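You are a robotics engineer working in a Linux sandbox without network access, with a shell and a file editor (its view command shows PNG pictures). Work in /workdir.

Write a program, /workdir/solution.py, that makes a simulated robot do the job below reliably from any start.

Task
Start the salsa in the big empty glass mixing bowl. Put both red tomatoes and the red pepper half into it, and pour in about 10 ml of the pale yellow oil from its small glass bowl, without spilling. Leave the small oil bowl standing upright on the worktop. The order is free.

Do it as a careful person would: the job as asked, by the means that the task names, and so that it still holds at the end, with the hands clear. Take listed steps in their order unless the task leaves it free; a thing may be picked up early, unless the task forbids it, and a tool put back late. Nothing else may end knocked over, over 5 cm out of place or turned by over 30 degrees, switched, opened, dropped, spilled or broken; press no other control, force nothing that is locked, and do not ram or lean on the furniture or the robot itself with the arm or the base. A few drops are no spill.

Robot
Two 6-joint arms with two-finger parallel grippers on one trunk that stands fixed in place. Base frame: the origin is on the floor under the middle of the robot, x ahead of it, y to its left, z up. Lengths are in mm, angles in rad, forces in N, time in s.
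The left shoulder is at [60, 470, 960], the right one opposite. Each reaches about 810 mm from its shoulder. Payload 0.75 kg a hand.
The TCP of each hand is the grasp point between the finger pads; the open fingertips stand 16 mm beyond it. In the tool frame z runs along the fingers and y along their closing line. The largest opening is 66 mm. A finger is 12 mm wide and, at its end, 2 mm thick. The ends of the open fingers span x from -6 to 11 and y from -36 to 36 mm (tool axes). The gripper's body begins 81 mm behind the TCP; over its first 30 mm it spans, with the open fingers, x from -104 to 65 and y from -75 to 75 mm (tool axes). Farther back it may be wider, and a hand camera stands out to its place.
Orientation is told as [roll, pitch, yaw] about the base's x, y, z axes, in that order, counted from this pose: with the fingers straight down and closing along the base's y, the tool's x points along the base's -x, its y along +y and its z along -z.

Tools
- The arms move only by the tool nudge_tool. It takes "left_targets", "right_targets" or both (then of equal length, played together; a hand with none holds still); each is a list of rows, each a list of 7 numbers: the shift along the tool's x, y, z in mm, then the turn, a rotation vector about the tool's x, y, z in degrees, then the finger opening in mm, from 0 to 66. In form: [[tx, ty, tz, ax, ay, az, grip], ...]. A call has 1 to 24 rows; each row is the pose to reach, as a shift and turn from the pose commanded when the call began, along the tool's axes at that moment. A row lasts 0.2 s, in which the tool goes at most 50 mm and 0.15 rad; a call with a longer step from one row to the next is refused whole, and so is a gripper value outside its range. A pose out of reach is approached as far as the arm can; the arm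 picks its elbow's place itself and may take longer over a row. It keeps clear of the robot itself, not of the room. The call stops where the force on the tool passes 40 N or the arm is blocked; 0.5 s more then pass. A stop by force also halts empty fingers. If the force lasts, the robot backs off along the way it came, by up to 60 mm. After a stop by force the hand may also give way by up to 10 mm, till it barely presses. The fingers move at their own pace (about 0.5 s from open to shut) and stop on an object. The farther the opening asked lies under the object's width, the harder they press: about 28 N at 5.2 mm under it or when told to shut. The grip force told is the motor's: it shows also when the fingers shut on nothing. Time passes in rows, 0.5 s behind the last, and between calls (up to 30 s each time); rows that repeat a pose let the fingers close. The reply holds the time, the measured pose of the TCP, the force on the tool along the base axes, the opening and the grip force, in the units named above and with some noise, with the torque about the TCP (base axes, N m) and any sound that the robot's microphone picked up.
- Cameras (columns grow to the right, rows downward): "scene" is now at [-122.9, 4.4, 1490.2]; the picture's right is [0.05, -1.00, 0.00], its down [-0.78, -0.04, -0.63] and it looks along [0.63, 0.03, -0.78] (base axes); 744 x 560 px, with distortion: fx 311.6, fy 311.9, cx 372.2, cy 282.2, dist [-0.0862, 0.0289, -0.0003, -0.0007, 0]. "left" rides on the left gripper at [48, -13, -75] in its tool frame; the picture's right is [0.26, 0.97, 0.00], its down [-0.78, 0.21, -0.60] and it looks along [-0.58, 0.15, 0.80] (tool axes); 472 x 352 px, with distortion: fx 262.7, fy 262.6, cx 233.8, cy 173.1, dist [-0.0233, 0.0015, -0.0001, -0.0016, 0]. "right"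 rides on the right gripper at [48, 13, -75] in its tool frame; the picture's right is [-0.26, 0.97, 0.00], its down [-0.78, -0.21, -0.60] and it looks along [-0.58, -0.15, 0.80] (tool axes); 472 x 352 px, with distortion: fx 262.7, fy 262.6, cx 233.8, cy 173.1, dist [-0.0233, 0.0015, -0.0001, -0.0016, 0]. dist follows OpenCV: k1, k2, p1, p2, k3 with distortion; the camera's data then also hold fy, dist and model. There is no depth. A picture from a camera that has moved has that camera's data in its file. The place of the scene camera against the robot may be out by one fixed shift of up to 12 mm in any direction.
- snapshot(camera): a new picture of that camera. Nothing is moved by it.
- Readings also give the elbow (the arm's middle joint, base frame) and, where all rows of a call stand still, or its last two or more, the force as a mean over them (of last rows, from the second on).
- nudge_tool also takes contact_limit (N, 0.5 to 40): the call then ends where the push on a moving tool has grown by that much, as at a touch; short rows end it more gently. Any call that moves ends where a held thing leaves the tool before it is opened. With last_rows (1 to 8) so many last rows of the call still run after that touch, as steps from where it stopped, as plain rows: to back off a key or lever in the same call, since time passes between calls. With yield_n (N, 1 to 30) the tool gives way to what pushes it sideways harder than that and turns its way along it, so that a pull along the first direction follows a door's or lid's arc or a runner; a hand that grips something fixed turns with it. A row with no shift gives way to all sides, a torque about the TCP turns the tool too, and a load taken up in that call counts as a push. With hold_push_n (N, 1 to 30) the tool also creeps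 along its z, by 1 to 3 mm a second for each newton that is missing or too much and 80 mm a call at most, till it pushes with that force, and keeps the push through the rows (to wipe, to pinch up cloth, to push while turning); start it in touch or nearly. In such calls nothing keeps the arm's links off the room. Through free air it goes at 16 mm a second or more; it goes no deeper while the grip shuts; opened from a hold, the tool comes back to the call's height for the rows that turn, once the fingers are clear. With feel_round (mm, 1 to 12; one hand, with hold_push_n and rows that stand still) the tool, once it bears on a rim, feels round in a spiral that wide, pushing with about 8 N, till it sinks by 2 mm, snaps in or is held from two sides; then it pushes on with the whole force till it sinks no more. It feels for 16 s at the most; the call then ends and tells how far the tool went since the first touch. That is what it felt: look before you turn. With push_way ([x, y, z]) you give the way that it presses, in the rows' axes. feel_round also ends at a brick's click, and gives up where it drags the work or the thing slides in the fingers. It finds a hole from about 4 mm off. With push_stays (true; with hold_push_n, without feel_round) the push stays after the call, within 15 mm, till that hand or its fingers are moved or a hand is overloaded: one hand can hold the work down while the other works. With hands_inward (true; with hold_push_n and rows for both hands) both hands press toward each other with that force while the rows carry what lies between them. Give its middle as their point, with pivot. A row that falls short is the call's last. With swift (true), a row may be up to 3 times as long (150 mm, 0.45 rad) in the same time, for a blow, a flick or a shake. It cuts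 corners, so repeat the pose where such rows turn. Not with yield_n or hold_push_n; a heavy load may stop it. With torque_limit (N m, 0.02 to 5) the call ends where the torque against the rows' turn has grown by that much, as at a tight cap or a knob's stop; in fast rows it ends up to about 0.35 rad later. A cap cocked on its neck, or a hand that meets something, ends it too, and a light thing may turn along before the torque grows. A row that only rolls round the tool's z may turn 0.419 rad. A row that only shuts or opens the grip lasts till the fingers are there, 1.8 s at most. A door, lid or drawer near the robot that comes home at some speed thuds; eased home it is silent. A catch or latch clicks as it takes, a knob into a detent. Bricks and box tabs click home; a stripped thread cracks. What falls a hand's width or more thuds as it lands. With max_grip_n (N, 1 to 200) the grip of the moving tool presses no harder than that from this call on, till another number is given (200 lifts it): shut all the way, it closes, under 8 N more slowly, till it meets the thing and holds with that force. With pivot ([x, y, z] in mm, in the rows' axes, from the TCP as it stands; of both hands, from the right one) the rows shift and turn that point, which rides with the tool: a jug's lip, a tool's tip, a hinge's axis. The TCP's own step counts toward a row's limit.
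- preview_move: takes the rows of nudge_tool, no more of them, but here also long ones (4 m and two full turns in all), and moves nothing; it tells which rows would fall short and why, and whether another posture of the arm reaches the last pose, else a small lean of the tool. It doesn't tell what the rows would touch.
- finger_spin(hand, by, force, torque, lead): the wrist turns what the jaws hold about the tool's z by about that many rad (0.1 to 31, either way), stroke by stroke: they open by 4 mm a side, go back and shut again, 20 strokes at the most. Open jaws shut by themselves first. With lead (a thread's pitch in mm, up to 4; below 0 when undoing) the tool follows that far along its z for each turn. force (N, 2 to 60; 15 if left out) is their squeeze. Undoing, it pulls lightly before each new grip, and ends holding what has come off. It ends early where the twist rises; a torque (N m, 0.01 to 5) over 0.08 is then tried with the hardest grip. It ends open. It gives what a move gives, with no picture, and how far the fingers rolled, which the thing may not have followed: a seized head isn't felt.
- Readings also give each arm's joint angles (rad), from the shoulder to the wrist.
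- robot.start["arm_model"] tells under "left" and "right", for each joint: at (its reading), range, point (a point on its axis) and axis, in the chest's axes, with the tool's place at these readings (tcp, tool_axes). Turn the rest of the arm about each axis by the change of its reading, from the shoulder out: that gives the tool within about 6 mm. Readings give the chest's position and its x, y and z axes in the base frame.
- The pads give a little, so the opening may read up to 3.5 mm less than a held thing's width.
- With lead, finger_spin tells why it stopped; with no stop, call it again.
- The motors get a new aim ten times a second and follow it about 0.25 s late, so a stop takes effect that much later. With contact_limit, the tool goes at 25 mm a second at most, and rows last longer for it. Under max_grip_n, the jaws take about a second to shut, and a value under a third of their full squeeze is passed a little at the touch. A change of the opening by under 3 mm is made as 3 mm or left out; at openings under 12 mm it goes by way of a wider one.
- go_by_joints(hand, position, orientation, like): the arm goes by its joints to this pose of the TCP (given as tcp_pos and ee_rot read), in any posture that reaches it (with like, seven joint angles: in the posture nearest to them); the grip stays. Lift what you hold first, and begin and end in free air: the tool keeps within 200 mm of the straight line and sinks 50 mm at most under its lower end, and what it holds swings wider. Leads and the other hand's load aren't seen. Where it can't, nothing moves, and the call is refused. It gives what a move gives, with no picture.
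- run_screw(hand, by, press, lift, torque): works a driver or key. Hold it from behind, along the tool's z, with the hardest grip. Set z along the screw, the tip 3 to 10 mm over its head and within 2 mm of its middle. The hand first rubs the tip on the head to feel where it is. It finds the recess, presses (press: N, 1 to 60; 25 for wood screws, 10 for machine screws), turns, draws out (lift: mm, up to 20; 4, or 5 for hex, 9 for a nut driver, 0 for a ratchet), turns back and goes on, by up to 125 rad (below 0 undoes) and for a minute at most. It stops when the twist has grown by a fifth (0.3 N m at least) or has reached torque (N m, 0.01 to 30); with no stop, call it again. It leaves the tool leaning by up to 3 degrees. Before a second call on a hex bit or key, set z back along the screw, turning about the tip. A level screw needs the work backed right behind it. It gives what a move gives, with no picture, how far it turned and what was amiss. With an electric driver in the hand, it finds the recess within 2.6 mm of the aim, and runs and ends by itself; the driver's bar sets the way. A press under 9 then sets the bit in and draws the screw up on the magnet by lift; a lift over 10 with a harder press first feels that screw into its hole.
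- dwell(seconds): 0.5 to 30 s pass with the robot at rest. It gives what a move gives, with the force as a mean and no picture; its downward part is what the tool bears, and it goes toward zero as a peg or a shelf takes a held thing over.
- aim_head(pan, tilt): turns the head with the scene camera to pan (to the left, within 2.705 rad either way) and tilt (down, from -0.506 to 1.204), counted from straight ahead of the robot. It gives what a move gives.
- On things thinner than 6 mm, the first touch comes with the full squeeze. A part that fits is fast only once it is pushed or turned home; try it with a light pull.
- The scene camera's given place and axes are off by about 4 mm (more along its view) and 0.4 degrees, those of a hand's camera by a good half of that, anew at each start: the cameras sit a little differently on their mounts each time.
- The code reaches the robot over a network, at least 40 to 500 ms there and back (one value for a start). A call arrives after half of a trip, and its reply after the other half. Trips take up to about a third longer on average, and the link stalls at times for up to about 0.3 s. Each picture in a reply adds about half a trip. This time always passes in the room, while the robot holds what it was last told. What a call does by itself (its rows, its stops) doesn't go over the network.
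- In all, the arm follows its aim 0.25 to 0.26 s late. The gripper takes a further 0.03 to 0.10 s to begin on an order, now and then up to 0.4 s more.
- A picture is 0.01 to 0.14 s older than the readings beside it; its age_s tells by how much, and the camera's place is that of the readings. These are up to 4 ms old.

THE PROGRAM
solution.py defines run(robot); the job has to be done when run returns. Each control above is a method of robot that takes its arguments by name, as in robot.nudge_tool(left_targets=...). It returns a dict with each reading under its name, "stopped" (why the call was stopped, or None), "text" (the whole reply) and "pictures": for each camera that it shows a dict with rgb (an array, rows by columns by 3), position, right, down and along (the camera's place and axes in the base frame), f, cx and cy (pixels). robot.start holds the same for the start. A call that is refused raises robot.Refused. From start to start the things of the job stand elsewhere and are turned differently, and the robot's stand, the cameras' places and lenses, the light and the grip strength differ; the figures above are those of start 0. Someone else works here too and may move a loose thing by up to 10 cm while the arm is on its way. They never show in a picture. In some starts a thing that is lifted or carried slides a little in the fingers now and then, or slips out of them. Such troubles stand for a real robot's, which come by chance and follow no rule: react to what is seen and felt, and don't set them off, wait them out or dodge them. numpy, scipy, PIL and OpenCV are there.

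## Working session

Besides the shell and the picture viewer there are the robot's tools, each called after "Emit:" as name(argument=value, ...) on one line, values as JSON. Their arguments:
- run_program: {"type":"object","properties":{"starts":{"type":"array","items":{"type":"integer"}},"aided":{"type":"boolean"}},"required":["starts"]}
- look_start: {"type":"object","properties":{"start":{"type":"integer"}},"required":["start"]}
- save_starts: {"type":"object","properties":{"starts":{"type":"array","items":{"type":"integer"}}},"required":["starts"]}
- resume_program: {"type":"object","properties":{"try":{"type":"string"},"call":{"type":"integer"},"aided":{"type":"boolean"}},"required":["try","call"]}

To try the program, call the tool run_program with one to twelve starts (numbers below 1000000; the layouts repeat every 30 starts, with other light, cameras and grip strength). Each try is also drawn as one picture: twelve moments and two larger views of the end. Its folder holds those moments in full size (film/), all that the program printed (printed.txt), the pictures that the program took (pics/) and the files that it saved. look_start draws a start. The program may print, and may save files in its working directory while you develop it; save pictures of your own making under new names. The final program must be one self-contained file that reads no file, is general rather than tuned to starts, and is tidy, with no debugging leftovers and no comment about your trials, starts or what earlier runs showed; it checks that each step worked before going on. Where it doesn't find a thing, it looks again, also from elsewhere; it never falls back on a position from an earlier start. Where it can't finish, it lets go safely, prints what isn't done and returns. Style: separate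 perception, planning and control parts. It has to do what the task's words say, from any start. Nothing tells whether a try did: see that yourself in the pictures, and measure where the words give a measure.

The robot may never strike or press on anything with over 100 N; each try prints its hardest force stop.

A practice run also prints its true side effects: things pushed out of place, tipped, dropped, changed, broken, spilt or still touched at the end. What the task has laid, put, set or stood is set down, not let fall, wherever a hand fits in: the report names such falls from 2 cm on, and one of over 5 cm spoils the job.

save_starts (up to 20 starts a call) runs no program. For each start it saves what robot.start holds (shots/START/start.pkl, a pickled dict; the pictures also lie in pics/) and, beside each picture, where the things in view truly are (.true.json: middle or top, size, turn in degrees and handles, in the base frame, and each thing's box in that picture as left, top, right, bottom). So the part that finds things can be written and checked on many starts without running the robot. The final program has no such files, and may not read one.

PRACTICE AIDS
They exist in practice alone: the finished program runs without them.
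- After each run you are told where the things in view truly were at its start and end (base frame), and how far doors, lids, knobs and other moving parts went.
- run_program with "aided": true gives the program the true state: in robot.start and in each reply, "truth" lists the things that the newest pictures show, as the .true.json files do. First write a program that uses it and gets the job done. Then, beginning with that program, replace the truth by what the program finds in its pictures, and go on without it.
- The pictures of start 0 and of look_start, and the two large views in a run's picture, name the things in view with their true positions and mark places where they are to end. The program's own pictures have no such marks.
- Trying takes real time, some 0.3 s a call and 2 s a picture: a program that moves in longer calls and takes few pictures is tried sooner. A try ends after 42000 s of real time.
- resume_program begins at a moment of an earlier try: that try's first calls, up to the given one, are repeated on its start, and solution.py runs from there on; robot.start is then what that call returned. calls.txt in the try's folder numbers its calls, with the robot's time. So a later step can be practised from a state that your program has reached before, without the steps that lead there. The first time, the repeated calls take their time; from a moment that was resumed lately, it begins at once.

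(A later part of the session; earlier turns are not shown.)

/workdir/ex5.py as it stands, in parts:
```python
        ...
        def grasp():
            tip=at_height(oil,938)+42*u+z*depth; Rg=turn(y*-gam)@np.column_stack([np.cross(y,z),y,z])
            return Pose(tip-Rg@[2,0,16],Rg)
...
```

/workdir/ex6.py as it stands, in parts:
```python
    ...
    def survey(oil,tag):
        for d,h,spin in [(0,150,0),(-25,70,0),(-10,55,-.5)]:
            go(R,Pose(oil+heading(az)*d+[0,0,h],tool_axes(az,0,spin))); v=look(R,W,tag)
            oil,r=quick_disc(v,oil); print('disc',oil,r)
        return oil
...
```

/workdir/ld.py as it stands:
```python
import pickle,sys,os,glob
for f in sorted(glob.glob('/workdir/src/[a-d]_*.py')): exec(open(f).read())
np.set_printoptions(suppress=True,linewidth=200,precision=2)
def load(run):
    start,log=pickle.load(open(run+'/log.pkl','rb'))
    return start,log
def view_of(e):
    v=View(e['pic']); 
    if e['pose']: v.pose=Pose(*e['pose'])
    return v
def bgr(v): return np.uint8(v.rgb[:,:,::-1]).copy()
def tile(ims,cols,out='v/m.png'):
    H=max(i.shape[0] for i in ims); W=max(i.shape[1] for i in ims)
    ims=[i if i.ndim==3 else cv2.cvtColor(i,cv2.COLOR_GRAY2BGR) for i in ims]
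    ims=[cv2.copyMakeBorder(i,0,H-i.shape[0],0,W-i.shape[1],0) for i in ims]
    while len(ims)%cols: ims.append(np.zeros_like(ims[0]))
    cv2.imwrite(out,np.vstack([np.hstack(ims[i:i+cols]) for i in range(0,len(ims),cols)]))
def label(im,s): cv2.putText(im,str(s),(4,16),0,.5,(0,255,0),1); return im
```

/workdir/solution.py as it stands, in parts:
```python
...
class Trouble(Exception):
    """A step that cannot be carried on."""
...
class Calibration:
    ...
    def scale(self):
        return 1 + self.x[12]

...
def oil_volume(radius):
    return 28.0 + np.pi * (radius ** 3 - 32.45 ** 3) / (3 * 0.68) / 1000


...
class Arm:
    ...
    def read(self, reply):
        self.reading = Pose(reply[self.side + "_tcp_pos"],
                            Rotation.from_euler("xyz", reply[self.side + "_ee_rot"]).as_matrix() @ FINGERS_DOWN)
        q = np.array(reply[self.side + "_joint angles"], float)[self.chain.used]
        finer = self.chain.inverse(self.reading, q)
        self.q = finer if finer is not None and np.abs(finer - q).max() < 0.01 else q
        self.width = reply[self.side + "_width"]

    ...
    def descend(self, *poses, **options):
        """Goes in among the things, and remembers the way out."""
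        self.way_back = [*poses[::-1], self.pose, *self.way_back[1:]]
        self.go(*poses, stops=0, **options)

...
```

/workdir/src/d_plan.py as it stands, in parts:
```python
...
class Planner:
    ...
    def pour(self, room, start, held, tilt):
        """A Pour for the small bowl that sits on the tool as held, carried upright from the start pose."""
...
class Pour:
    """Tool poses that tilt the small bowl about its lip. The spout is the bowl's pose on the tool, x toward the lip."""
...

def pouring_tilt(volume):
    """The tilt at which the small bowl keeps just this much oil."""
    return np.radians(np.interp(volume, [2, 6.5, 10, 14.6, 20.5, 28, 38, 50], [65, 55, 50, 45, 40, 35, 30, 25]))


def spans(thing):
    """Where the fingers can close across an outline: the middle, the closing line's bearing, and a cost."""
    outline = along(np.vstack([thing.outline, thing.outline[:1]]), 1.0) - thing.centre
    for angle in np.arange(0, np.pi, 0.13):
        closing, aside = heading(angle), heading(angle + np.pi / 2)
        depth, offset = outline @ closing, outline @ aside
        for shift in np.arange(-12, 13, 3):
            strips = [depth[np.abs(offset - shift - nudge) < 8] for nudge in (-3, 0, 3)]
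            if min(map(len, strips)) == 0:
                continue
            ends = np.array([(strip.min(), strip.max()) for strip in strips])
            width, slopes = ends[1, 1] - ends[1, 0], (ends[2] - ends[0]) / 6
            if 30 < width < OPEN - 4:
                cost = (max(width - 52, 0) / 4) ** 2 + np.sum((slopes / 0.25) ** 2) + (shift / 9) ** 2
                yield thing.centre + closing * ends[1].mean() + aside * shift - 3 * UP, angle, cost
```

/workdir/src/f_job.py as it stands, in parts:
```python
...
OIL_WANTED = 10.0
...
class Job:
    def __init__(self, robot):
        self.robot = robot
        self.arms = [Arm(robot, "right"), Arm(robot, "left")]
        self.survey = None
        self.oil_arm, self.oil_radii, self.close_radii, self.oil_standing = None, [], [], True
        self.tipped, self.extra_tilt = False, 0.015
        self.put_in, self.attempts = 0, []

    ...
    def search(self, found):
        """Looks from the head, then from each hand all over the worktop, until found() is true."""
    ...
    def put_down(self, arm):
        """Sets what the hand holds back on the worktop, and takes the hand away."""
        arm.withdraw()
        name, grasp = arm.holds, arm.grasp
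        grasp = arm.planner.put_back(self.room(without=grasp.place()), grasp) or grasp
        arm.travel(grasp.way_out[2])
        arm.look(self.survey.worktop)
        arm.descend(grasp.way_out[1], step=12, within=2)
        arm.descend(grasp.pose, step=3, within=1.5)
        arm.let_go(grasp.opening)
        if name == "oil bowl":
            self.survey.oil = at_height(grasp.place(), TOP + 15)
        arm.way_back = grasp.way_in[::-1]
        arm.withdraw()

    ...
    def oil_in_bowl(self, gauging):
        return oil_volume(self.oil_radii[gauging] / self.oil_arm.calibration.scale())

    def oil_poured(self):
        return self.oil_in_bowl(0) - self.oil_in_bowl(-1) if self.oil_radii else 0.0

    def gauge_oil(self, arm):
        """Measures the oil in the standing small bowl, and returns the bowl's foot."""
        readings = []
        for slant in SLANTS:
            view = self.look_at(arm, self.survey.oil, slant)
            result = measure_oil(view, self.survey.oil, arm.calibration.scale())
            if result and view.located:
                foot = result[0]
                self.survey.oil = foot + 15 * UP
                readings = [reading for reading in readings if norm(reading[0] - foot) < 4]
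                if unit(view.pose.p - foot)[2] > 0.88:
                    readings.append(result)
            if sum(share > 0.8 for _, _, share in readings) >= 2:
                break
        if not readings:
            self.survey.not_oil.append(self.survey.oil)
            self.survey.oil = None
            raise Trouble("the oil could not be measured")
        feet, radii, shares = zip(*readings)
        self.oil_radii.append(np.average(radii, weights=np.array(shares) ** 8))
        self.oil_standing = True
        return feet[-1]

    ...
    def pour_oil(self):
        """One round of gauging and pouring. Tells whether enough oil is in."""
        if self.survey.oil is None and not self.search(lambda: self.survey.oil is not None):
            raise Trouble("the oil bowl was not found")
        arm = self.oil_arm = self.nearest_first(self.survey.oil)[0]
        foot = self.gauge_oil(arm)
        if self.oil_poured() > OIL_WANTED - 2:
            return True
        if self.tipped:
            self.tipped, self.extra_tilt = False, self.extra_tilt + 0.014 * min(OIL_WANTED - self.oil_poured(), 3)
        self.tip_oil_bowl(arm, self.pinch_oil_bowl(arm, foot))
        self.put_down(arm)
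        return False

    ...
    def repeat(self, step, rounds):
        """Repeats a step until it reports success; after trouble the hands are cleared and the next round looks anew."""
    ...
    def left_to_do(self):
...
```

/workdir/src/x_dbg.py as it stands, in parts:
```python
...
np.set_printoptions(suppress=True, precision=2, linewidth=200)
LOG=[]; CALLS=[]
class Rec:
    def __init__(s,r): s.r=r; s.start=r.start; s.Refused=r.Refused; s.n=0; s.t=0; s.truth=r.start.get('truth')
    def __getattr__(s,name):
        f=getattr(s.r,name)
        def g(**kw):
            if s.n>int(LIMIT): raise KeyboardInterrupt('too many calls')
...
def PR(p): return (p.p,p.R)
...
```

```bash
cd /workdir && for s in 22 41 46 49 0 37; do echo "== $s"; grep -h "TAKE\|PEAK\|PEEK\|LETGO\|Trying\|TEXT\|POURED\|measure_oil.*share 0.[89]\|measure_oil.*share 1" runs/067_start$s/printed.txt | sed 's/   measure_oil/M/; s/share.*//' | cut -c1-90 | tr '\n' '|'; echo; done; cat > t56.py <<'E'
from ld import *
import re
ims=[]
for s in sys.argv[3:]:
    start,log=load('runs/%s_start%s'%(sys.argv[1],s))
    for e in log:
        if 'pic' in e and e.get('side')!='scene' and re.search(sys.argv[2],e['tag']):
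            im=bgr(view_of(e))[0:230,0:330]; im=cv2.resize(im,None,fx=.95,fy=.95,interpolation=cv2.INTER_AREA)
            ims.append(label(np.uint8(255*(im/255.)**.8),'%s %d %s %.1f'%(s,e['n'],e['tag'].split('/')[-1],e['width'])))
tile(ims,6)
E
python3 t56.py 067 'enter_bowl|peek|put_down' 22 41 46 49 0 37
```

```text
== 22
M [ 552.81 -325.13] 26.50 ml |M [ 553.08 -325.13] 26.54 ml |[19] TAKE oil bowl 3.5 25.3|PEAK 43.4|PEEK back 3.5|[37] LETGO 3.5 -> 22.4|M [ 555.03 -323.47] 19.51 ml |M [ 555.32 -323.44] 19.58 ml |[54] TAKE oil bowl 3.5 24.8|PEAK 45.2|PEEK back 3.5|[72] LETGO 3.5 -> 22.4|M [ 556.73 -323.41] 16.01 ml |M [ 556.79 -323.37] 16.01 ml |POURED 11.280824949791118 [27.3, 19.7, 16.0] [27.9, 28.0]|
== 41
M [ 475.94 -216.28] 27.46 ml |M [ 476.04 -216.4 ] 27.31 ml |[18] TAKE oil bowl 3.5 29.1|PEAK 42.6|PEEK back 3.1|[36] LETGO 3.1 -> 22.2|M [ 474.28 -217.35] 21.46 ml |M [ 474.32 -217.22] 21.35 ml |[49] TAKE oil bowl 3.1 28.8|PEAK 44.8|PEEK back 3.1|[66] LETGO 3.1 -> 22.2|M [ 473.85 -218.13] 18.24 ml |M [ 473.74 -218.07] 18.16 ml |POURED 10.055054780895968 [28.2, 21.5, 18.2] [28.5, 29.3]|
== 46
M [ 437.28 -421.77] 28.41 ml |M [ 437.51 -421.51] 27.92 ml |[23] TAKE oil bowl 3.4 28.2|PEAK 42.5|PEEK back 2.2|[45] LETGO 3.9 -> 22.1|M [ 438.78 -431.67] 22.18 ml |M [ 438.73 -431.66] 22.01 ml |[58] TAKE oil bowl 2.2 27.3|PEAK 44.8|PEEK back 2.2|[80] LETGO 2.5 -> 22.4|M [ 438.58 -433.75] 20.61 ml |M [ 438.49 -433.66] 20.59 ml |POURED 8.163693986788875 [28.8, 22.2, 20.6] [29.0, 28.5]|
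== 49
M [ 498.35 -310.78] 28.61 ml |M [ 498.3  -310.86] 28.73 ml |[22] TAKE oil bowl 3.4 20.9|  [24] TEXT stopped in row 8 (right hand): the held thing left the tool; the commanded pos|Trying again: the oil bowl slipped out of the right hand.|M [ 480.03 -287.01] 27.85 ml |M [ 479.93 -287.15] 27.98 ml |[40] TAKE oil bowl 3.4 21.5|PEAK 43.0|PEEK back 3.4|[61] LETGO 3.4 -> 22.4|M [ 480.99 -287.54] 21.13 ml |M [ 480.86 -287.64] 21.20 ml |[76] TAKE oil bowl 3.0 20.9|PEAK 45.4|PEEK back 2.7|[96] LETGO 2.7 -> 21.7|M [ 480.75 -289.64] 16.31 ml |M [ 480.59 -289.67] 16.21 ml |POURED 11.968730528025663 [28.2, 27.6, 21.1, 16.3] [28.3, 26.9]|
== 0
M [ 489.1 -298.5] 27.84 ml |M [ 489.23 -298.36] 27.82 ml |[24] TAKE oil bowl 2.5 28.4|PEAK 42.8|PEEK back 2.2|[49] LETGO 2.5 -> 22.2|M [ 489.66 -301.42] 21.60 ml |M [ 489.65 -301.5 ] 21.86 ml |[65] TAKE oil bowl 2.2 25.3|PEAK 45.1|PEEK back 2.2|[90] LETGO 3.0 -> 22.0|M [ 492.13 -303.9 ] 17.95 ml |M [ 491.88 -303.93] 17.74 ml |POURED 10.352541791112927 [28.2, 21.8, 17.8] [28.4, 28.3]|
== 37
M [ 384.18 -298.35] 28.72 ml |M [ 384.09 -298.47] 28.93 ml |[28] TAKE oil bowl 3.2 24.7|PEAK 42.5|PEEK back 3.2|[48] LETGO 2.6 -> 21.4|M [ 385.94 -298.91] 23.32 ml |M [ 385.94 -298.94] 23.21 ml |[64] TAKE oil bowl 2.4 24.3|PEAK 44.9|PEEK back 2.2|[83] LETGO 3.6 -> 21.6|M [ 392.48 -307.65] 19.86 ml |M [ 392.47 -307.47] 19.80 ml |POURED 8.823698919186906 [28.7, 23.2, 19.8] [28.7, 28.3]|
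```

View /workdir/v/m.png

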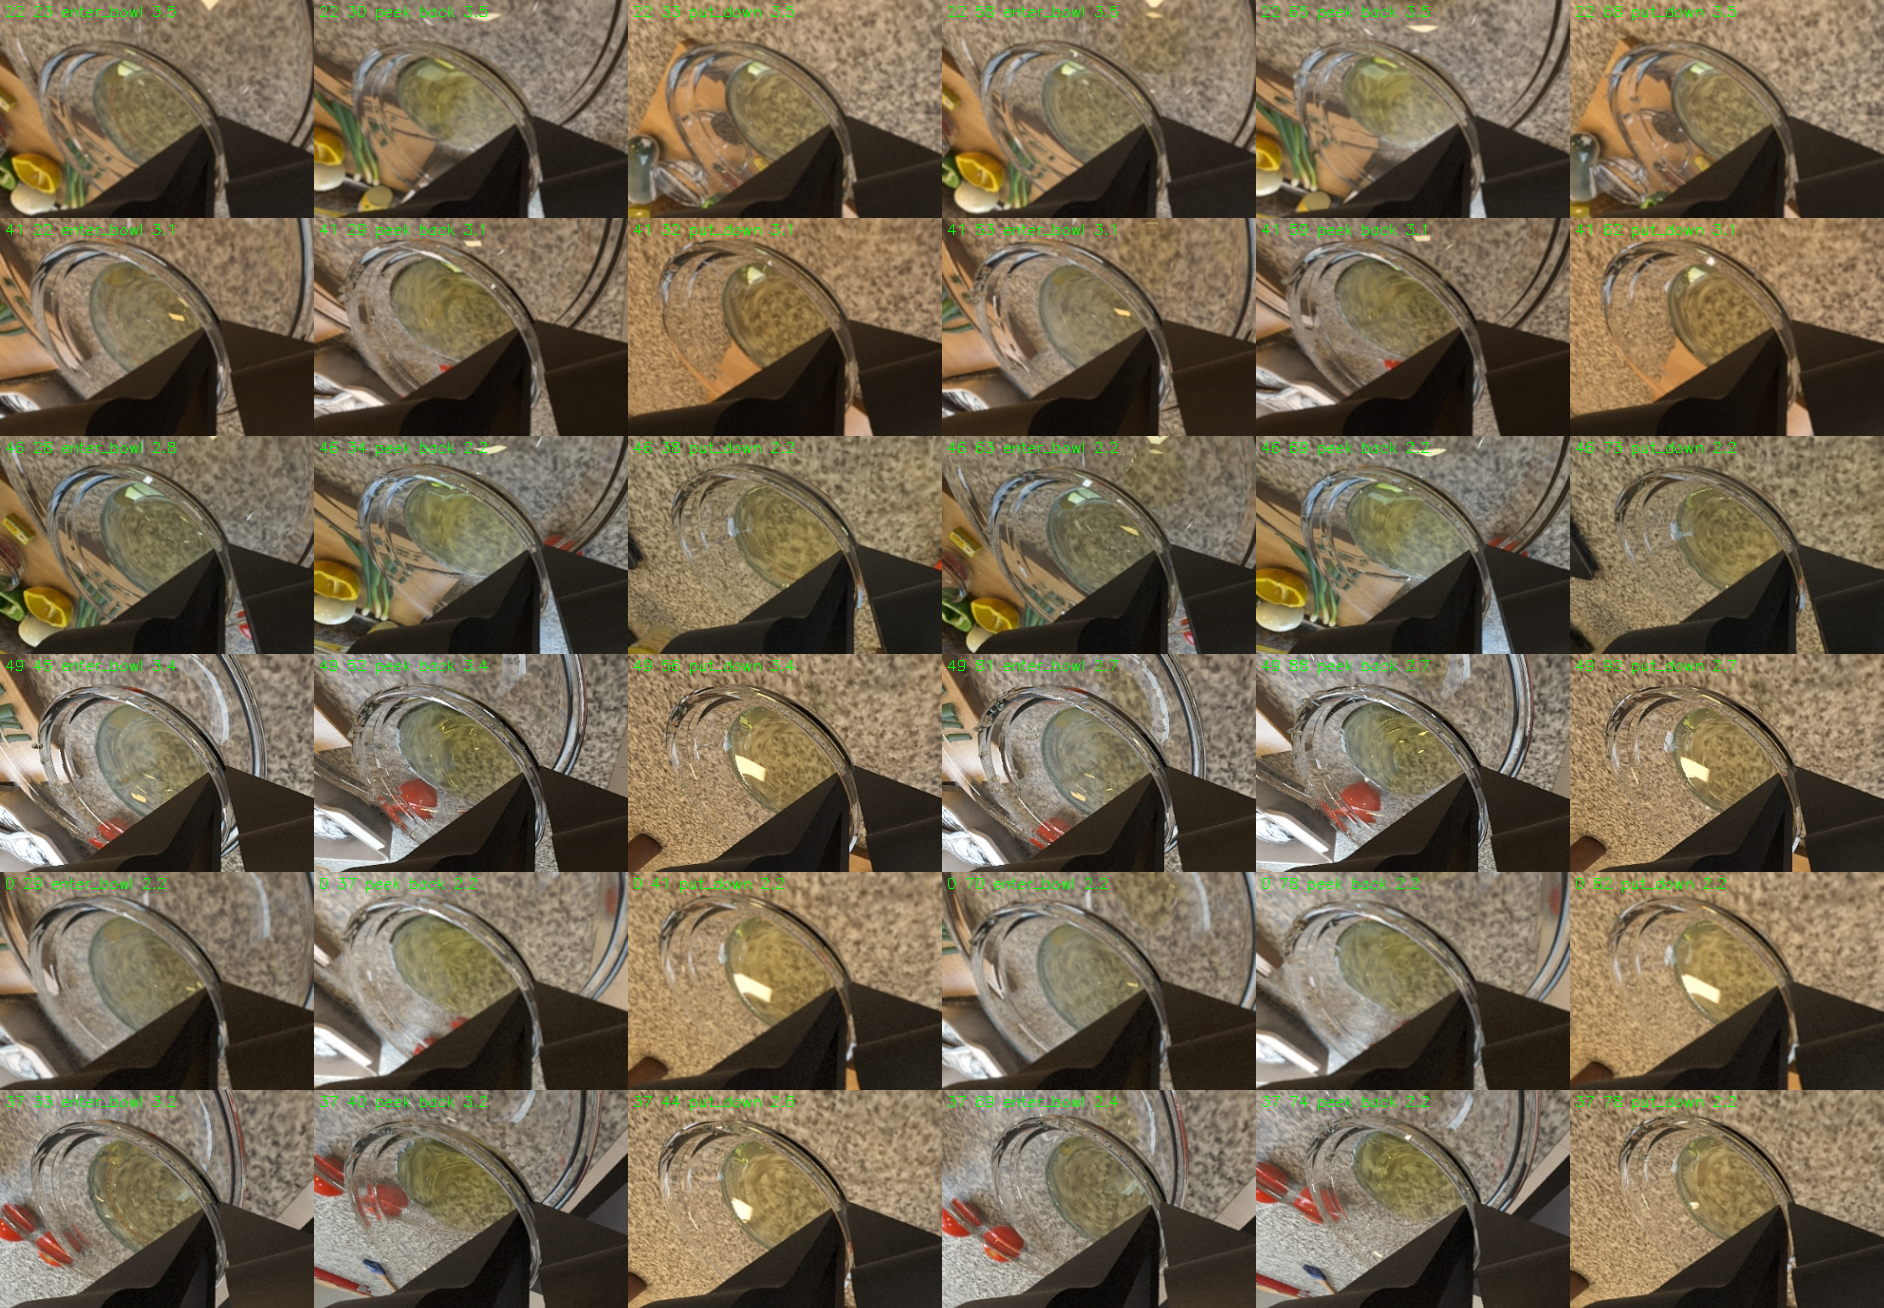

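```bash
cd /workdir && python3 - <<'E'
p='src/d_plan.py'; s=open(p).read()
old=s[s.index("def pouring_tilt(volume):"):s.index("def spans(thing):")]
new='''def pouring_tilt(volume):
    """The peak tilt of a brisk tip after which the small bowl keeps this much oil."""
    return np.radians(np.interp(volume, [2, 6.5, 10, 14.6, 20.5, 28, 38, 50], [67, 57, 52.3, 47.8, 43.3, 38, 32.5, 27]))


'''
s=s.replace(old,new); open(p,'w').write(s)
p='src/f_job.py'; s=open(p).read()
s=s.replace("False, 0.015","False, 0.0")
s=s.replace("self.extra_tilt + 0.014 * min(OIL_WANTED - self.oil_poured(), 3)","self.extra_tilt + 0.011 * min(OIL_WANTED - 1 - self.oil_poured(), 4)")
s=s.replace("arm.descend(grasp.pose, step=3, within=1.5)","arm.descend(grasp.pose, step=3)")
s=s.replace('''            self.survey.not_oil.append(self.survey.oil)
            self.survey.oil = None
''','''            if not self.oil_radii:
                self.survey.not_oil.append(self.survey.oil)
                self.survey.oil = None
''')
open(p,'w').write(s)
E
cat >> src/x_dbg.py <<'E'
_tipping=Pour.tipping
def tipping(pour,tilt):
    LOG.append(dict(tag='pour',n=0,tilt=tilt,spout=PR(pour.spout),direction=pour.direction,lip=pour.lip)); print('PEAK %.1f'%np.degrees(tilt)); return _tipping(pour,tilt)
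Pour.tipping=tipping
_tip=Job.tip_oil_bowl
def tip(self,arm,held):
    LOG.append(dict(tag='held',n=0,held=PR(held))); _tip(self,arm,held)
Job.tip_oil_bowl=tip
_left=Job.left_to_do
def left(job):
    print('\n'*3+' '*1500); print('POURED',[round(float(job.oil_in_bowl(k)),1) for k in range(len(job.oil_radii))],[round(float(oil_volume(r/job.oil_arm.calibration.scale())),1) for r in job.close_radii],TROUBLES); return _left(job)
Job.left_to_do=left
TROUBLES=[]
_ti=Trouble.__init__
def ti(s,*a): TROUBLES.append(a[0][:70]); _ti(s,*a)
Trouble.__init__=ti
E
sed -i "s/print('\\\\n'\*3+' '\*1500); //" src/x_dbg.py
cat > ex9.py <<'E'

LIMIT=160
def _run(robot):
    job=Job(robot); job.repeat(job.get_bearings,2)
    job.repeat(job.pour_oil,4); job.left_to_do()
E
python3 - <<'E'
p='/workdir/src/x_dbg.py'; s=open(p).read()
# keep the long log in a file, print only the summary
s=s.replace("LOG=[]; CALLS=[]","LOG=[]; CALLS=[]\nimport builtins\nOUT=open('log.txt','w')\ndef print(*a):\n    builtins.print(*a,file=OUT,flush=True)\n    if str(a[0]).startswith(('POURED','Done','Not done')): builtins.print(*a)")
open(p,'w').write(s)
E
./build.sh dbg; tail -22 solution.py | cut -c1-150
```

```text
1633 solution.py
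_run=run
def run(robot):
    robot=Rec(robot)
    try: _run(robot)
    except KeyboardInterrupt as e: print(e)
    finally: pickle.dump((robot.start,LOG),open('log.pkl','wb')); pickle.dump(CALLS,open('calls.pkl','wb'))
_tipping=Pour.tipping
def tipping(pour,tilt):
    LOG.append(dict(tag='pour',n=0,tilt=tilt,spout=PR(pour.spout),direction=pour.direction,lip=pour.lip)); print('PEAK %.1f'%np.degrees(tilt)); return
Pour.tipping=tipping
_tip=Job.tip_oil_bowl
def tip(self,arm,held):
    LOG.append(dict(tag='held',n=0,held=PR(held))); _tip(self,arm,held)
Job.tip_oil_bowl=tip
_left=Job.left_to_do
def left(job):
    print('POURED',[round(float(job.oil_in_bowl(k)),1) for k in range(len(job.oil_radii))],[round(float(oil_volume(r/job.oil_arm.calibration.scale()))
Job.left_to_do=left
TROUBLES=[]
_ti=Trouble.__init__
def ti(s,*a): TROUBLES.append(a[0][:70]); _ti(s,*a)
Trouble.__init__=ti
```

Emit:
run_program(starts=[63,66,69,73,52,61])

```text
start 63: the program ran to its end; ended at 347 s after 160 calls; force stops 0; side effects: none; picture: runs/068_start63/film.png
truly, at the start (base frame, mm): tomato middle [614.0, 163.0, 923.0]; glass mixing bowl middle [576.0, -34.0, 949.0], turned 177.0 degrees; tomato middle [714.0, 257.0, 921.0]; red pepper half middle [527.0, -253.0, 916.0], turned -63.0 degrees; oil bowl middle [652.0, -276.0, 919.0], turned 51.0 degrees; speckled worktop top [890.0, 50.0, 900.0], turned -90.0 degrees
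truly, at the end (base frame, mm): tomato middle [563.0, 1.0, 926.0]; glass mixing bowl middle [576.0, -34.0, 949.0], turned 177.0 degrees; tomato middle [612.0, -13.0, 930.0]; red pepper half middle [577.0, -62.0, 921.0], turned 48.0 degrees; oil bowl middle [651.0, -275.0, 919.0], turned 51.0 degrees; speckled worktop top [890.0, 50.0, 900.0], turned -90.0 degrees
truly, parts that move: kitchen scale tare button slides from 0 (shut) to 2 (open) mm: -0 at the start, -0 to -0 on the way, -0 at the end; top pan unit pan drawer slides from 0 (shut) to 475 (open) mm: 0 at the start, 0 to 0 on the way, 0 at the end
POURED [28.1, 18.8] [27.2, 27.2] []
Done, with 9.3 ml of oil.

start 66: the program ran to its end; ended at 685 s after 336 calls; force stops 0; side effects: none; picture: runs/068_start66/film.png
truly, at the start (base frame, mm): tomato middle [297.0, 207.0, 923.0]; glass mixing bowl middle [430.0, -100.0, 949.0], turned -90.0 degrees; tomato middle [500.0, 140.0, 921.0]; red pepper half middle [283.0, -405.0, 916.0], turned -172.0 degrees; oil bowl middle [397.0, -274.0, 919.0], turned 21.0 degrees; speckled worktop top [690.0, -100.0, 900.0], turned -90.0 degrees; teaspoon middle [410.0, 600.0, 907.0], turned -82.0 degrees; pastry brush middle [490.0, 620.0, 906.0], turned -75.0 degrees; stock cube middle [629.0, -195.0, 923.0], turned -90.0 degrees; pepper bowl middle [637.0, -258.0, 937.0], turned -90.0 degrees
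truly, at the end (base frame, mm): tomato middle [436.0, -73.0, 928.0]; glass mixing bowl middle [430.0, -100.0, 949.0], turned -90.0 degrees; tomato middle [389.0, -90.0, 930.0]; red pepper half middle [446.0, -129.0, 921.0], turned 93.0 degrees; oil bowl middle [400.0, -276.0, 919.0], turned 17.0 degrees; speckled worktop top [690.0, -100.0, 900.0], turned -90.0 degrees; teaspoon middle [410.0, 600.0, 907.0], turned -82.0 degrees; pastry brush middle [490.0, 620.0, 906.0], turned -75.0 degrees
truly, parts that move: left middle cupboard door turns from 0 (shut) to 108 (open) degrees: 0 at the start, 0 to 0 on the way, 0 at the end
POURED [28.0, 19.7] [28.7, 28.7] ['the tomato is no longer where it was', 'the tomato is no longer where it was', 'the tomato is no longer where it was', 'the tomato is no longer where it was', 'the tomato is no longer where it was']
Done, with 8.4 ml of oil.

start 69: the program ran to its end; ended at 309 s after 155 calls; force stops 0; side effects: none; picture: runs/068_start69/film.png
truly, at the start (base frame, mm): tomato middle [494.0, 138.0, 923.0]; glass mixing bowl middle [477.0, -29.0, 949.0], turned -165.0 degrees; tomato middle [520.0, 217.0, 921.0]; red pepper half middle [464.0, -214.0, 916.0], turned -160.0 degrees; oil bowl middle [577.0, -301.0, 919.0], turned -80.0 degrees; speckled worktop top [790.0, -50.0, 900.0], turned -90.0 degrees; teaspoon middle [510.0, 650.0, 907.0], turned -82.0 degrees; pastry brush middle [590.0, 670.0, 906.0], turned -75.0 degrees
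truly, at the end (base frame, mm): tomato middle [468.0, -69.0, 928.0]; glass mixing bowl middle [477.0, -29.0, 949.0], turned -165.0 degrees; tomato middle [517.0, -49.0, 929.0]; red pepper half middle [452.0, -10.0, 921.0], turned -102.0 degrees; oil bowl middle [588.0, -305.0, 919.0], turned -76.0 degrees; speckled worktop top [790.0, -50.0, 900.0], turned -90.0 degrees; teaspoon middle [510.0, 650.0, 907.0], turned -82.0 degrees; pastry brush middle [590.0, 670.0, 906.0], turned -75.0 degrees
POURED [29.5, 22.0, 18.4] [28.8, 28.9] []
Done, with 11.1 ml of oil.

start 73: the program ran to its end; ended at 259 s after 135 calls; force stops 0; side effects: none; picture: runs/068_start73/film.png
truly, at the start (base frame, mm): tomato middle [314.0, 58.0, 923.0]; glass mixing bowl middle [430.0, -100.0, 949.0], turned -90.0 degrees; tomato middle [487.0, 58.0, 921.0]; red pepper half middle [352.0, -326.0, 916.0], turned 78.0 degrees; oil bowl middle [462.0, -347.0, 919.0], turned 151.0 degrees; speckled worktop top [690.0, -100.0, 900.0], turned -90.0 degrees; teaspoon middle [410.0, 600.0, 907.0], turned -82.0 degrees; pastry brush middle [490.0, 620.0, 906.0], turned -75.0 degrees; pepper bowl middle [637.0, -258.0, 937.0], turned -90.0 degrees
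truly, at the end (base frame, mm): tomato middle [442.0, -142.0, 929.0]; glass mixing bowl middle [430.0, -100.0, 949.0], turned -90.0 degrees; tomato middle [396.0, -121.0, 928.0]; red pepper half middle [442.0, -80.0, 920.0], turned 4.0 degrees; oil bowl middle [461.0, -346.0, 919.0], turned 150.0 degrees; speckled worktop top [690.0, -100.0, 900.0], turned -90.0 degrees; teaspoon middle [410.0, 600.0, 907.0], turned -82.0 degrees; pastry brush middle [490.0, 620.0, 906.0], turned -75.0 degrees
POURED [28.8, 18.5] [28.6, 28.0] []
Done, with 10.4 ml of oil.

start 52: the program ran to its end; ended at 281 s after 138 calls; force stops 0; side effects: none; picture: runs/068_start52/film.png
truly, at the start (base frame, mm): tomato middle [407.0, 131.0, 923.0]; glass mixing bowl middle [470.0, -126.0, 949.0], turned 168.0 degrees; tomato middle [527.0, 128.0, 921.0]; red pepper half middle [382.0, -322.0, 916.0], turned -29.0 degrees; oil bowl middle [559.0, -322.0, 919.0], turned 122.0 degrees; speckled worktop top [790.0, -150.0, 900.0], turned -90.0 degrees; teaspoon middle [510.0, 550.0, 907.0], turned -82.0 degrees; pastry brush middle [590.0, 570.0, 906.0], turned -75.0 degrees
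truly, at the end (base frame, mm): tomato middle [474.0, -91.0, 928.0]; glass mixing bowl middle [470.0, -126.0, 949.0], turned 168.0 degrees; tomato middle [504.0, -152.0, 928.0]; red pepper half middle [452.0, -138.0, 921.0], turned 124.0 degrees; oil bowl middle [560.0, -321.0, 919.0], turned 124.0 degrees; speckled worktop top [790.0, -150.0, 900.0], turned -90.0 degrees; teaspoon middle [510.0, 550.0, 907.0], turned -82.0 degrees; pastry brush middle [590.0, 570.0, 906.0], turned -75.0 degrees
truly, parts that move: left middle cupboard door turns from 0 (shut) to 108 (open) degrees: 0 at the start, 0 to 0 on the way, 0 at the end; right middle cupboard door turns from 0 (shut) to 108 (open) degrees: 0 at the start, 0 to 0 on the way, 0 at the end
POURED [29.1, 20.7] [28.5, 28.8] ['the pepper half slipped out of the right hand']
Done, with 8.4 ml of oil.

start 61: the program ran to its end; ended at 314 s after 159 calls; force stops 0; side effects: none; picture: runs/068_start61/film.png
truly, at the start (base frame, mm): tomato middle [349.0, 133.0, 923.0]; glass mixing bowl middle [377.0, -61.0, 949.0], turned 1.0 degrees; tomato middle [446.0, 254.0, 921.0]; red pepper half middle [274.0, -291.0, 916.0], turned -90.0 degrees; oil bowl middle [431.0, -250.0, 919.0], turned 101.0 degrees; speckled worktop top [690.0, -50.0, 900.0], turned -90.0 degrees; teaspoon middle [410.0, 650.0, 907.0], turned -82.0 degrees; pastry brush middle [490.0, 670.0, 906.0], turned -75.0 degrees; pepper bowl middle [637.0, -208.0, 937.0], turned -90.0 degrees; stock cube middle [629.0, -145.0, 923.0], turned -90.0 degrees
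truly, at the end (base frame, mm): tomato middle [351.0, -92.0, 928.0]; glass mixing bowl middle [377.0, -61.0, 949.0], turned 1.0 degrees; tomato middle [412.0, -83.0, 928.0]; red pepper half middle [384.0, -45.0, 920.0], turned 142.0 degrees; oil bowl middle [440.0, -249.0, 919.0], turned 109.0 degrees; speckled worktop top [690.0, -50.0, 900.0], turned -90.0 degrees; teaspoon middle [410.0, 650.0, 907.0], turned -82.0 degrees; pastry brush middle [490.0, 670.0, 906.0], turned -75.0 degrees; kitchen scale middle [490.0, -770.0, 909.0], turned -86.0 degrees
truly, parts that move: kitchen scale tare button slides from 0 (shut) to 2 (open) mm: -0 at the start, -0 to -0 on the way, -0 at the end; right middle cupboard door turns from 0 (shut) to 108 (open) degrees: 0 at the start, 0 to 0 on the way, 0 at the end; top pan unit pan drawer slides from 0 (shut) to 475 (open) mm: 0 at the start, 0 to 0 on the way, 0 at the end
POURED [28.6, 22.3, 16.5] [28.7, 28.7] ['the pepper half slipped out of the right hand']
Done, with 12.1 ml of oil.
```

```bash
cd /workdir; ls; wc -l src/*.py; cat build.sh; cat src/f_job.py
```

```text
__pycache__
build.sh
ex1.py
ex10.py
ex2.py
ex3.py
ex4.py
ex5.py
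ex6.py
ex7.py
ex8.py
ex9.py
exq.py
fake.py
hull.npy
lay.py
ld.py
lib0.py
mk.py
mk2.sh
mk3.py
mk4.py
mk5.py
mkchunk.py
mkcreep.py
mkcyc.py
mkrep.py
mkside.py
mkside2.py
mkslow.py
mkspill.sh
mkstep.py
mktilt.py
mont.py
pics
pm.py
runs
shots
show.py
solution.py
src
src_v1
start0
t1.py
t10.py
t11.py
t12.py
t13.py
t14.py
t15.py
t16.py
t17.py
t18.py
t19.py
t2.py
t20.py
t21.py
t22.py
t23.py
t24.py
t25.py
t26.py
t27.py
t28.py
t29.py
t3.py
t30.py
t31.py
t32.py
t33.py
t34.py
t4.py
t40.py
t41.py
t42.py
t43.py
t44.py
t45.py
t46.py
t47.py
t48.py
t49.py
t5.py
t50.py
t51.py
t52.py
t53.py
t54.py
t55.py
t56.py
t6.py
t7.py
t8.py
t9.py
v
vis.py
xs.py
  134 src/a_base.py
  232 src/b_view.py
  266 src/c_find.py
  402 src/d_plan.py
  190 src/e_arm.py
  329 src/f_job.py
   80 src/x_dbg.py
 1633 total
#!/bin/bash
cd /workdir; cat src/[a-f]_*.py > solution.py
if [ "$1" = dbg ]; then cat src/x_dbg.py >> solution.py; fi
if [ -n "$2" ]; then cat "$2" >> solution.py; fi
python3 -m py_compile solution.py && wc -l solution.py


# ---------------------------------------------------------------- control: the job

OIL_WANTED = 10.0
GENTLE_GRIP, PINCH_GRIP = 4.5, 25.0
SLANTS = [(0, 0), (0, 0), (0.25, 0), (-0.2, 0.15), (0, -0.25), (0, 0.25)]


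def planned(plan, what):
    if plan is None:
        raise Trouble(f"no way was found to {what}")
    return plan


class Job:
    def __init__(self, robot):
        self.robot = robot
        self.arms = [Arm(robot, "right"), Arm(robot, "left")]
        self.survey = None
        self.oil_arm, self.oil_radii, self.close_radii, self.oil_standing = None, [], [], True
        self.tipped, self.extra_tilt = False, 0.0
        self.put_in, self.attempts = 0, []

    # ------------------------------------------------------------ looking

    def park(self):
        for arm in self.arms:
            arm.park()

    def room(self, without=None):
        lumps = [(thing.centre, 25, TOP + 46) if thing.kind == "tomato" else (thing.centre, 36, TOP + 31)
                 for thing in self.survey.vegetables]
        if self.survey.oil is not None:
            lumps.append((self.survey.oil, 43, TOP + SMALL_HEIGHT))
        room = Room(self.survey.bowl, lumps)
        return room if without is None else room.without(without)

    def nearest_first(self, point):
        return sorted(self.arms, key=lambda arm: norm(point - arm.chain.shoulder))

    def look_at(self, arm, target, slant=(0, 0)):
        """An empty hand's picture of the target from above, taken into the survey."""
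        arm.withdraw()
        arm.grip = OPEN
        room = None if self.survey.bowl is None else self.room()
        arm.travel(planned(arm.planner.viewpoint(room, target, slant), "look at a spot"))
        view = arm.look(self.survey.worktop)
        self.survey.update(view)
        return view

    def search(self, found):
        """Looks from the head, then from each hand all over the worktop, until found() is true."""
        self.park()
        for _ in range(2):
            self.survey.update()
            if found():
                return True
        for arm in self.arms:
            for x, y in ((350, 350), (560, 350), (520, 130), (350, 110)):
                self.look_at(arm, np.array([x, -y * arm.mirror, TOP]))
                if found():
                    self.park()
                    return True
            arm.park()
        return False

    def get_bearings(self):
        """Maps the worktop and looks for the mixing bowl. Tells whether it was found."""
        self.park()
        self.survey = Survey(self.robot)
        for arm in self.arms:
            arm.look(self.survey.worktop)
        return self.search(lambda: self.survey.bowl is not None)

    # ------------------------------------------------------------ carrying

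    def enter_bowl(self, arm, plan):
        """Takes the load along the way in of plan(), and plans anew if the mixing bowl is moved. Returns the plan."""
        for _ in range(5):
            bowl, chosen = self.survey.bowl, plan()
            arm.travel(chosen.way_in[0])
            arm.look(self.survey.worktop)
            if not self.survey.update(holding=arm.holds) or norm(self.survey.bowl - bowl) > 7:
                continue
            arm.descend(*chosen.way_in[1:], step=10, swing=0.03, within=2.5)
            self.survey.update(holding=arm.holds)
            if norm(self.survey.bowl - bowl) <= 7:
                return chosen
            arm.withdraw()
        raise Trouble("the mixing bowl was not seen standing still")

    def put_down(self, arm):
        """Sets what the hand holds back on the worktop, and takes the hand away."""
        arm.withdraw()
        name, grasp = arm.holds, arm.grasp
        grasp = arm.planner.put_back(self.room(without=grasp.place()), grasp) or grasp
        arm.travel(grasp.way_out[2])
        arm.look(self.survey.worktop)
        arm.descend(grasp.way_out[1], step=12, within=2)
        arm.descend(grasp.pose, step=3)
        arm.let_go(grasp.opening)
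        if name == "oil bowl":
            self.survey.oil = at_height(grasp.place(), TOP + 15)
        arm.way_back = grasp.way_in[::-1]
        arm.withdraw()

    # ------------------------------------------------------------ the oil

    def oil_in_bowl(self, gauging):
        return oil_volume(self.oil_radii[gauging] / self.oil_arm.calibration.scale())

    def oil_poured(self):
        return self.oil_in_bowl(0) - self.oil_in_bowl(-1) if self.oil_radii else 0.0

    def gauge_oil(self, arm):
        """Measures the oil in the standing small bowl, and returns the bowl's foot."""
        readings = []
        for slant in SLANTS:
            view = self.look_at(arm, self.survey.oil, slant)
            result = measure_oil(view, self.survey.oil, arm.calibration.scale())
            if result and view.located:
                foot = result[0]
                self.survey.oil = foot + 15 * UP
                readings = [reading for reading in readings if norm(reading[0] - foot) < 4]
                if unit(view.pose.p - foot)[2] > 0.88:
                    readings.append(result)
            if sum(share > 0.8 for _, _, share in readings) >= 2:
                break
        if not readings:
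            if not self.oil_radii:
                self.survey.not_oil.append(self.survey.oil)
                self.survey.oil = None
            raise Trouble("the oil could not be measured")
        feet, radii, shares = zip(*readings)
        self.oil_radii.append(np.average(radii, weights=np.array(shares) ** 8))
        self.oil_standing = True
        return feet[-1]

    def pouring_tilt(self):
        radius = np.mean(self.oil_radii[:1] + self.close_radii[:2]) / self.oil_arm.calibration.scale()
        return pouring_tilt(oil_volume(radius) - OIL_WANTED) + self.extra_tilt

    def pinch_oil_bowl(self, arm, foot):
        """Takes the small bowl by its wall, and returns its pose on the tool."""
        grasp = planned(arm.planner.pinch(self.room(without=foot), foot, self.pouring_tilt()), "take the oil bowl")
        arm.grip = grasp.opening
        arm.travel(grasp.way_in[0])
        for pose, step, within, allowed in zip(grasp.way_in[1:], (16, 8), (2, 1.2), (4, 3)):
            arm.descend(pose, step=step, within=within)
            result = measure_oil(arm.look(self.survey.worktop), foot + 15 * UP, arm.calibration.scale())
            if result is None or norm(result[0] - foot) > allowed:
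                raise Trouble("the oil bowl is no longer where it was")
            if len(self.oil_radii) == 1:
                self.close_radii.append(result[1])
        arm.take("oil bowl", grasp, PINCH_GRIP, 1, 9)
        held = arm.pose.inverse() @ Pose(foot, np.eye(3))
        arm.grasp = Grasp(grasp.way_in[:2] + [arm.pose], grasp.way_out, grasp.opening, held.outer(SMALL_BOWL_SHAPE))
        arm.way_back, self.oil_standing = grasp.way_out, False
        arm.go(grasp.way_out[1], step=6, swing=0.02)
        arm.withdraw()
        return held

    def tip_oil_bowl(self, arm, held):
        """Carries the held bowl over the mixing bowl, tilts it till it keeps what it should, and rights it again."""
        pour = self.enter_bowl(arm, lambda: planned(
            arm.planner.pour(self.room(without=self.survey.oil), arm.pose, held, self.pouring_tilt()), "pour"))
        try:
            arm.follow(pour.tipping(self.pouring_tilt()))
        except Blocked:
            arm.go(pour.pose(Pour.READY), step=10, swing=0.08)
            raise
        self.tipped = True

    def pour_oil(self):
        """One round of gauging and pouring. Tells whether enough oil is in."""
        if self.survey.oil is None and not self.search(lambda: self.survey.oil is not None):
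            raise Trouble("the oil bowl was not found")
        arm = self.oil_arm = self.nearest_first(self.survey.oil)[0]
        foot = self.gauge_oil(arm)
        if self.oil_poured() > OIL_WANTED - 2:
            return True
        if self.tipped:
            self.tipped, self.extra_tilt = False, self.extra_tilt + 0.011 * min(OIL_WANTED - 1 - self.oil_poured(), 4)
        self.tip_oil_bowl(arm, self.pinch_oil_bowl(arm, foot))
        self.put_down(arm)
        return False

    # ------------------------------------------------------------ the vegetables

    def choose_arms(self, thing, contents):
        """The arm that takes the thing, and the one that can lay it low into the mixing bowl."""
        room, routes = self.room(without=thing.centre), []
        for taker in self.nearest_first(thing.centre):
            grasp = taker.planner.grasp_vegetable(room, thing)
            others = [arm for arm in self.arms if arm is not taker and thing.kind == "tomato"]
            for layer in [taker] + others if grasp else []:
                release = layer.planner.release(room, room.bowl + contents, grasp.shape, OPEN)
                if release and release.fall < 20 and layer is taker:
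                    return taker, layer
                if release:
                    routes.append((release.fall + 12 * (layer is not taker), taker, layer))
        return planned(min(routes, key=lambda route: route[0], default=None), f"move the {thing.kind}")[1:]

    def take_vegetable(self, arm, thing):
        for slant in SLANTS[1:4]:
            view = self.look_at(arm, thing.centre, slant)
            near = [other for other in find_vegetables(view) if norm(other.centre - thing.centre) < 25]
            if near and view.located:
                break
        else:
            raise Trouble(f"the {thing.kind} is no longer where it was")
        thing = near[0]
        grasp = planned(arm.planner.grasp_vegetable(self.room(without=thing.centre), thing), f"take the {thing.kind}")
        arm.travel(grasp.way_in[0])
        arm.descend(grasp.way_in[1], step=16, within=2)
        grasp = grasp.shifted(self.offset(arm, thing.kind, grasp.pose.outer(grasp.shape), 8))
        arm.descend(grasp.pose, step=8, within=1.5)
        self.offset(arm, thing.kind, grasp.pose.outer(grasp.shape), 9)
        arm.take(thing.kind, grasp, GENTLE_GRIP, 25, OPEN - 1)
        self.survey.vegetables = [other for other in self.survey.vegetables if norm(other.centre - thing.centre) > 35]
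        arm.way_back = grasp.way_out
        arm.withdraw()

    def offset(self, arm, kind, points, allowed):
        """How far the hand's camera sees a vegetable from the points at which it is expected."""
        shift = vegetable_shift(arm.look(self.survey.worktop), points)
        if shift is None or norm(shift) > allowed:
            raise Trouble(f"the {kind} is no longer where it was")
        return shift

    def hand_over(self, giver, taker):
        """Passes a tomato to the hand that reaches better into the mixing bowl."""
        ball = giver.grasp.shape.mean(0)
        offer, take = planned(giver.planner.meeting(taker.planner, self.survey.bowl, ball), "pass the tomato on")
        grasp = planned(taker.planner.free_place(self.room()), "lay the tomato aside if need be")
        giver.travel(offer)
        giver.look(self.survey.worktop)
        giver.go(offer, within=2)
        taker.travel(take.shifted(-70 * take.R[:, 2]))
        taker.look(self.survey.worktop)
        taker.descend(take.shifted(-45 * take.R[:, 2]), step=12, within=2)
        shift = self.offset(taker, "tomato", giver.pose.outer(giver.grasp.shape), 14)
        taker.descend(take.shifted(shift), step=8, within=1.5)
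        self.offset(taker, "tomato", giver.pose.outer(giver.grasp.shape) + shift, 8)
        taker.take("tomato", grasp, GENTLE_GRIP, 35, 56)
        taker.way_back, giver.way_back = [], [offer, offer.shifted(-70 * offer.R[:, 2])]
        giver.let_go(OPEN)
        giver.park()

    def lay_in_bowl(self, arm, contents):
        opening = min(OPEN, round(arm.width) + 14)
        release = self.enter_bowl(arm, lambda: planned(
            arm.planner.release(self.room(), self.survey.bowl + contents, arm.grasp.shape, opening), "reach into the bowl"))
        arm.descend(release.pose, step=6, within=3)
        arm.let_go(opening)
        arm.withdraw()

    def add_vegetable(self):
        """One round of looking and moving a vegetable. Tells whether none is left outside the bowl."""
        if not self.search(lambda: self.survey.vegetables or self.put_in >= 3) or not self.survey.vegetables:
            return True
        thing = min(self.survey.vegetables, key=lambda thing: (
            sum(norm(thing.centre - place) < 40 for place in self.attempts) // 2, thing.kind != "tomato", thing.centre[0]))
        self.attempts.append(thing.centre)
        area, balls = bowl_contents(self.survey.scene, self.survey.bowl)
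        contents = np.reshape(balls, (-1, 3))
        taker, layer = self.choose_arms(thing, contents)
        self.take_vegetable(taker, thing)
        try:
            if layer is not taker:
                self.hand_over(taker, layer)
            self.lay_in_bowl(layer, contents)
        finally:
            self.clear_hands()
            self.put_in += bowl_contents(self.survey.scene, self.survey.bowl)[0] > area + 500
        return False

    # ------------------------------------------------------------ the whole

    def clear_hands(self):
        """Sets down whatever is held, takes both hands out of the way and looks again."""
        for arm in sorted(self.arms, key=lambda arm: arm.holds is not None):
            for _ in range(4):
                try:
                    if arm.holds:
                        self.put_down(arm)
                    arm.park()
                    break
                except (Trouble, self.robot.Refused):
                    arm.way_back = [arm.pose, arm.planner.raised(arm.pose, hand_shape(OPEN, arm.mirror))]
        if self.survey:
            self.survey.update()

    def repeat(self, step, rounds):
        """Repeats a step until it reports success; after trouble the hands are cleared and the next round looks anew."""
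        for _ in range(rounds):
            try:
                if step():
                    return True
            except (Trouble, self.robot.Refused) as trouble:
                print(f"Trying again: {trouble}.")
                self.clear_hands()
            if any(arm.holds for arm in self.arms):
                break
        return False

    def left_to_do(self):
        left = [f"the {arm.holds} could not be set down" for arm in self.arms if arm.holds]
        left += [f"a {thing.kind} lies outside the bowl" for thing in self.survey.vegetables]
        if self.put_in + len(self.survey.vegetables) < 3:
            left.append(f"only {self.put_in} of the three vegetables were seen to go in")
        if not self.oil_standing:
            left.append("the oil bowl was not seen standing again, so the oil that went in is not known")
        elif abs(self.oil_poured() - OIL_WANTED) > 3:
            left.append(f"{self.oil_poured():.0f} ml of oil went in instead of {OIL_WANTED:.0f}")
        return left


def run(robot):
    job = Job(robot)
    if not job.repeat(job.get_bearings, 2):
        print("Not done: the mixing bowl was not found.")
        return
    job.repeat(job.pour_oil, 7)
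    job.repeat(job.add_vegetable, 10)
    job.clear_hands()
    left = job.left_to_do()
    print("Not done: " + "; ".join(left) + "." if left else f"Done, with {job.oil_poured():.1f} ml of oil.")
```

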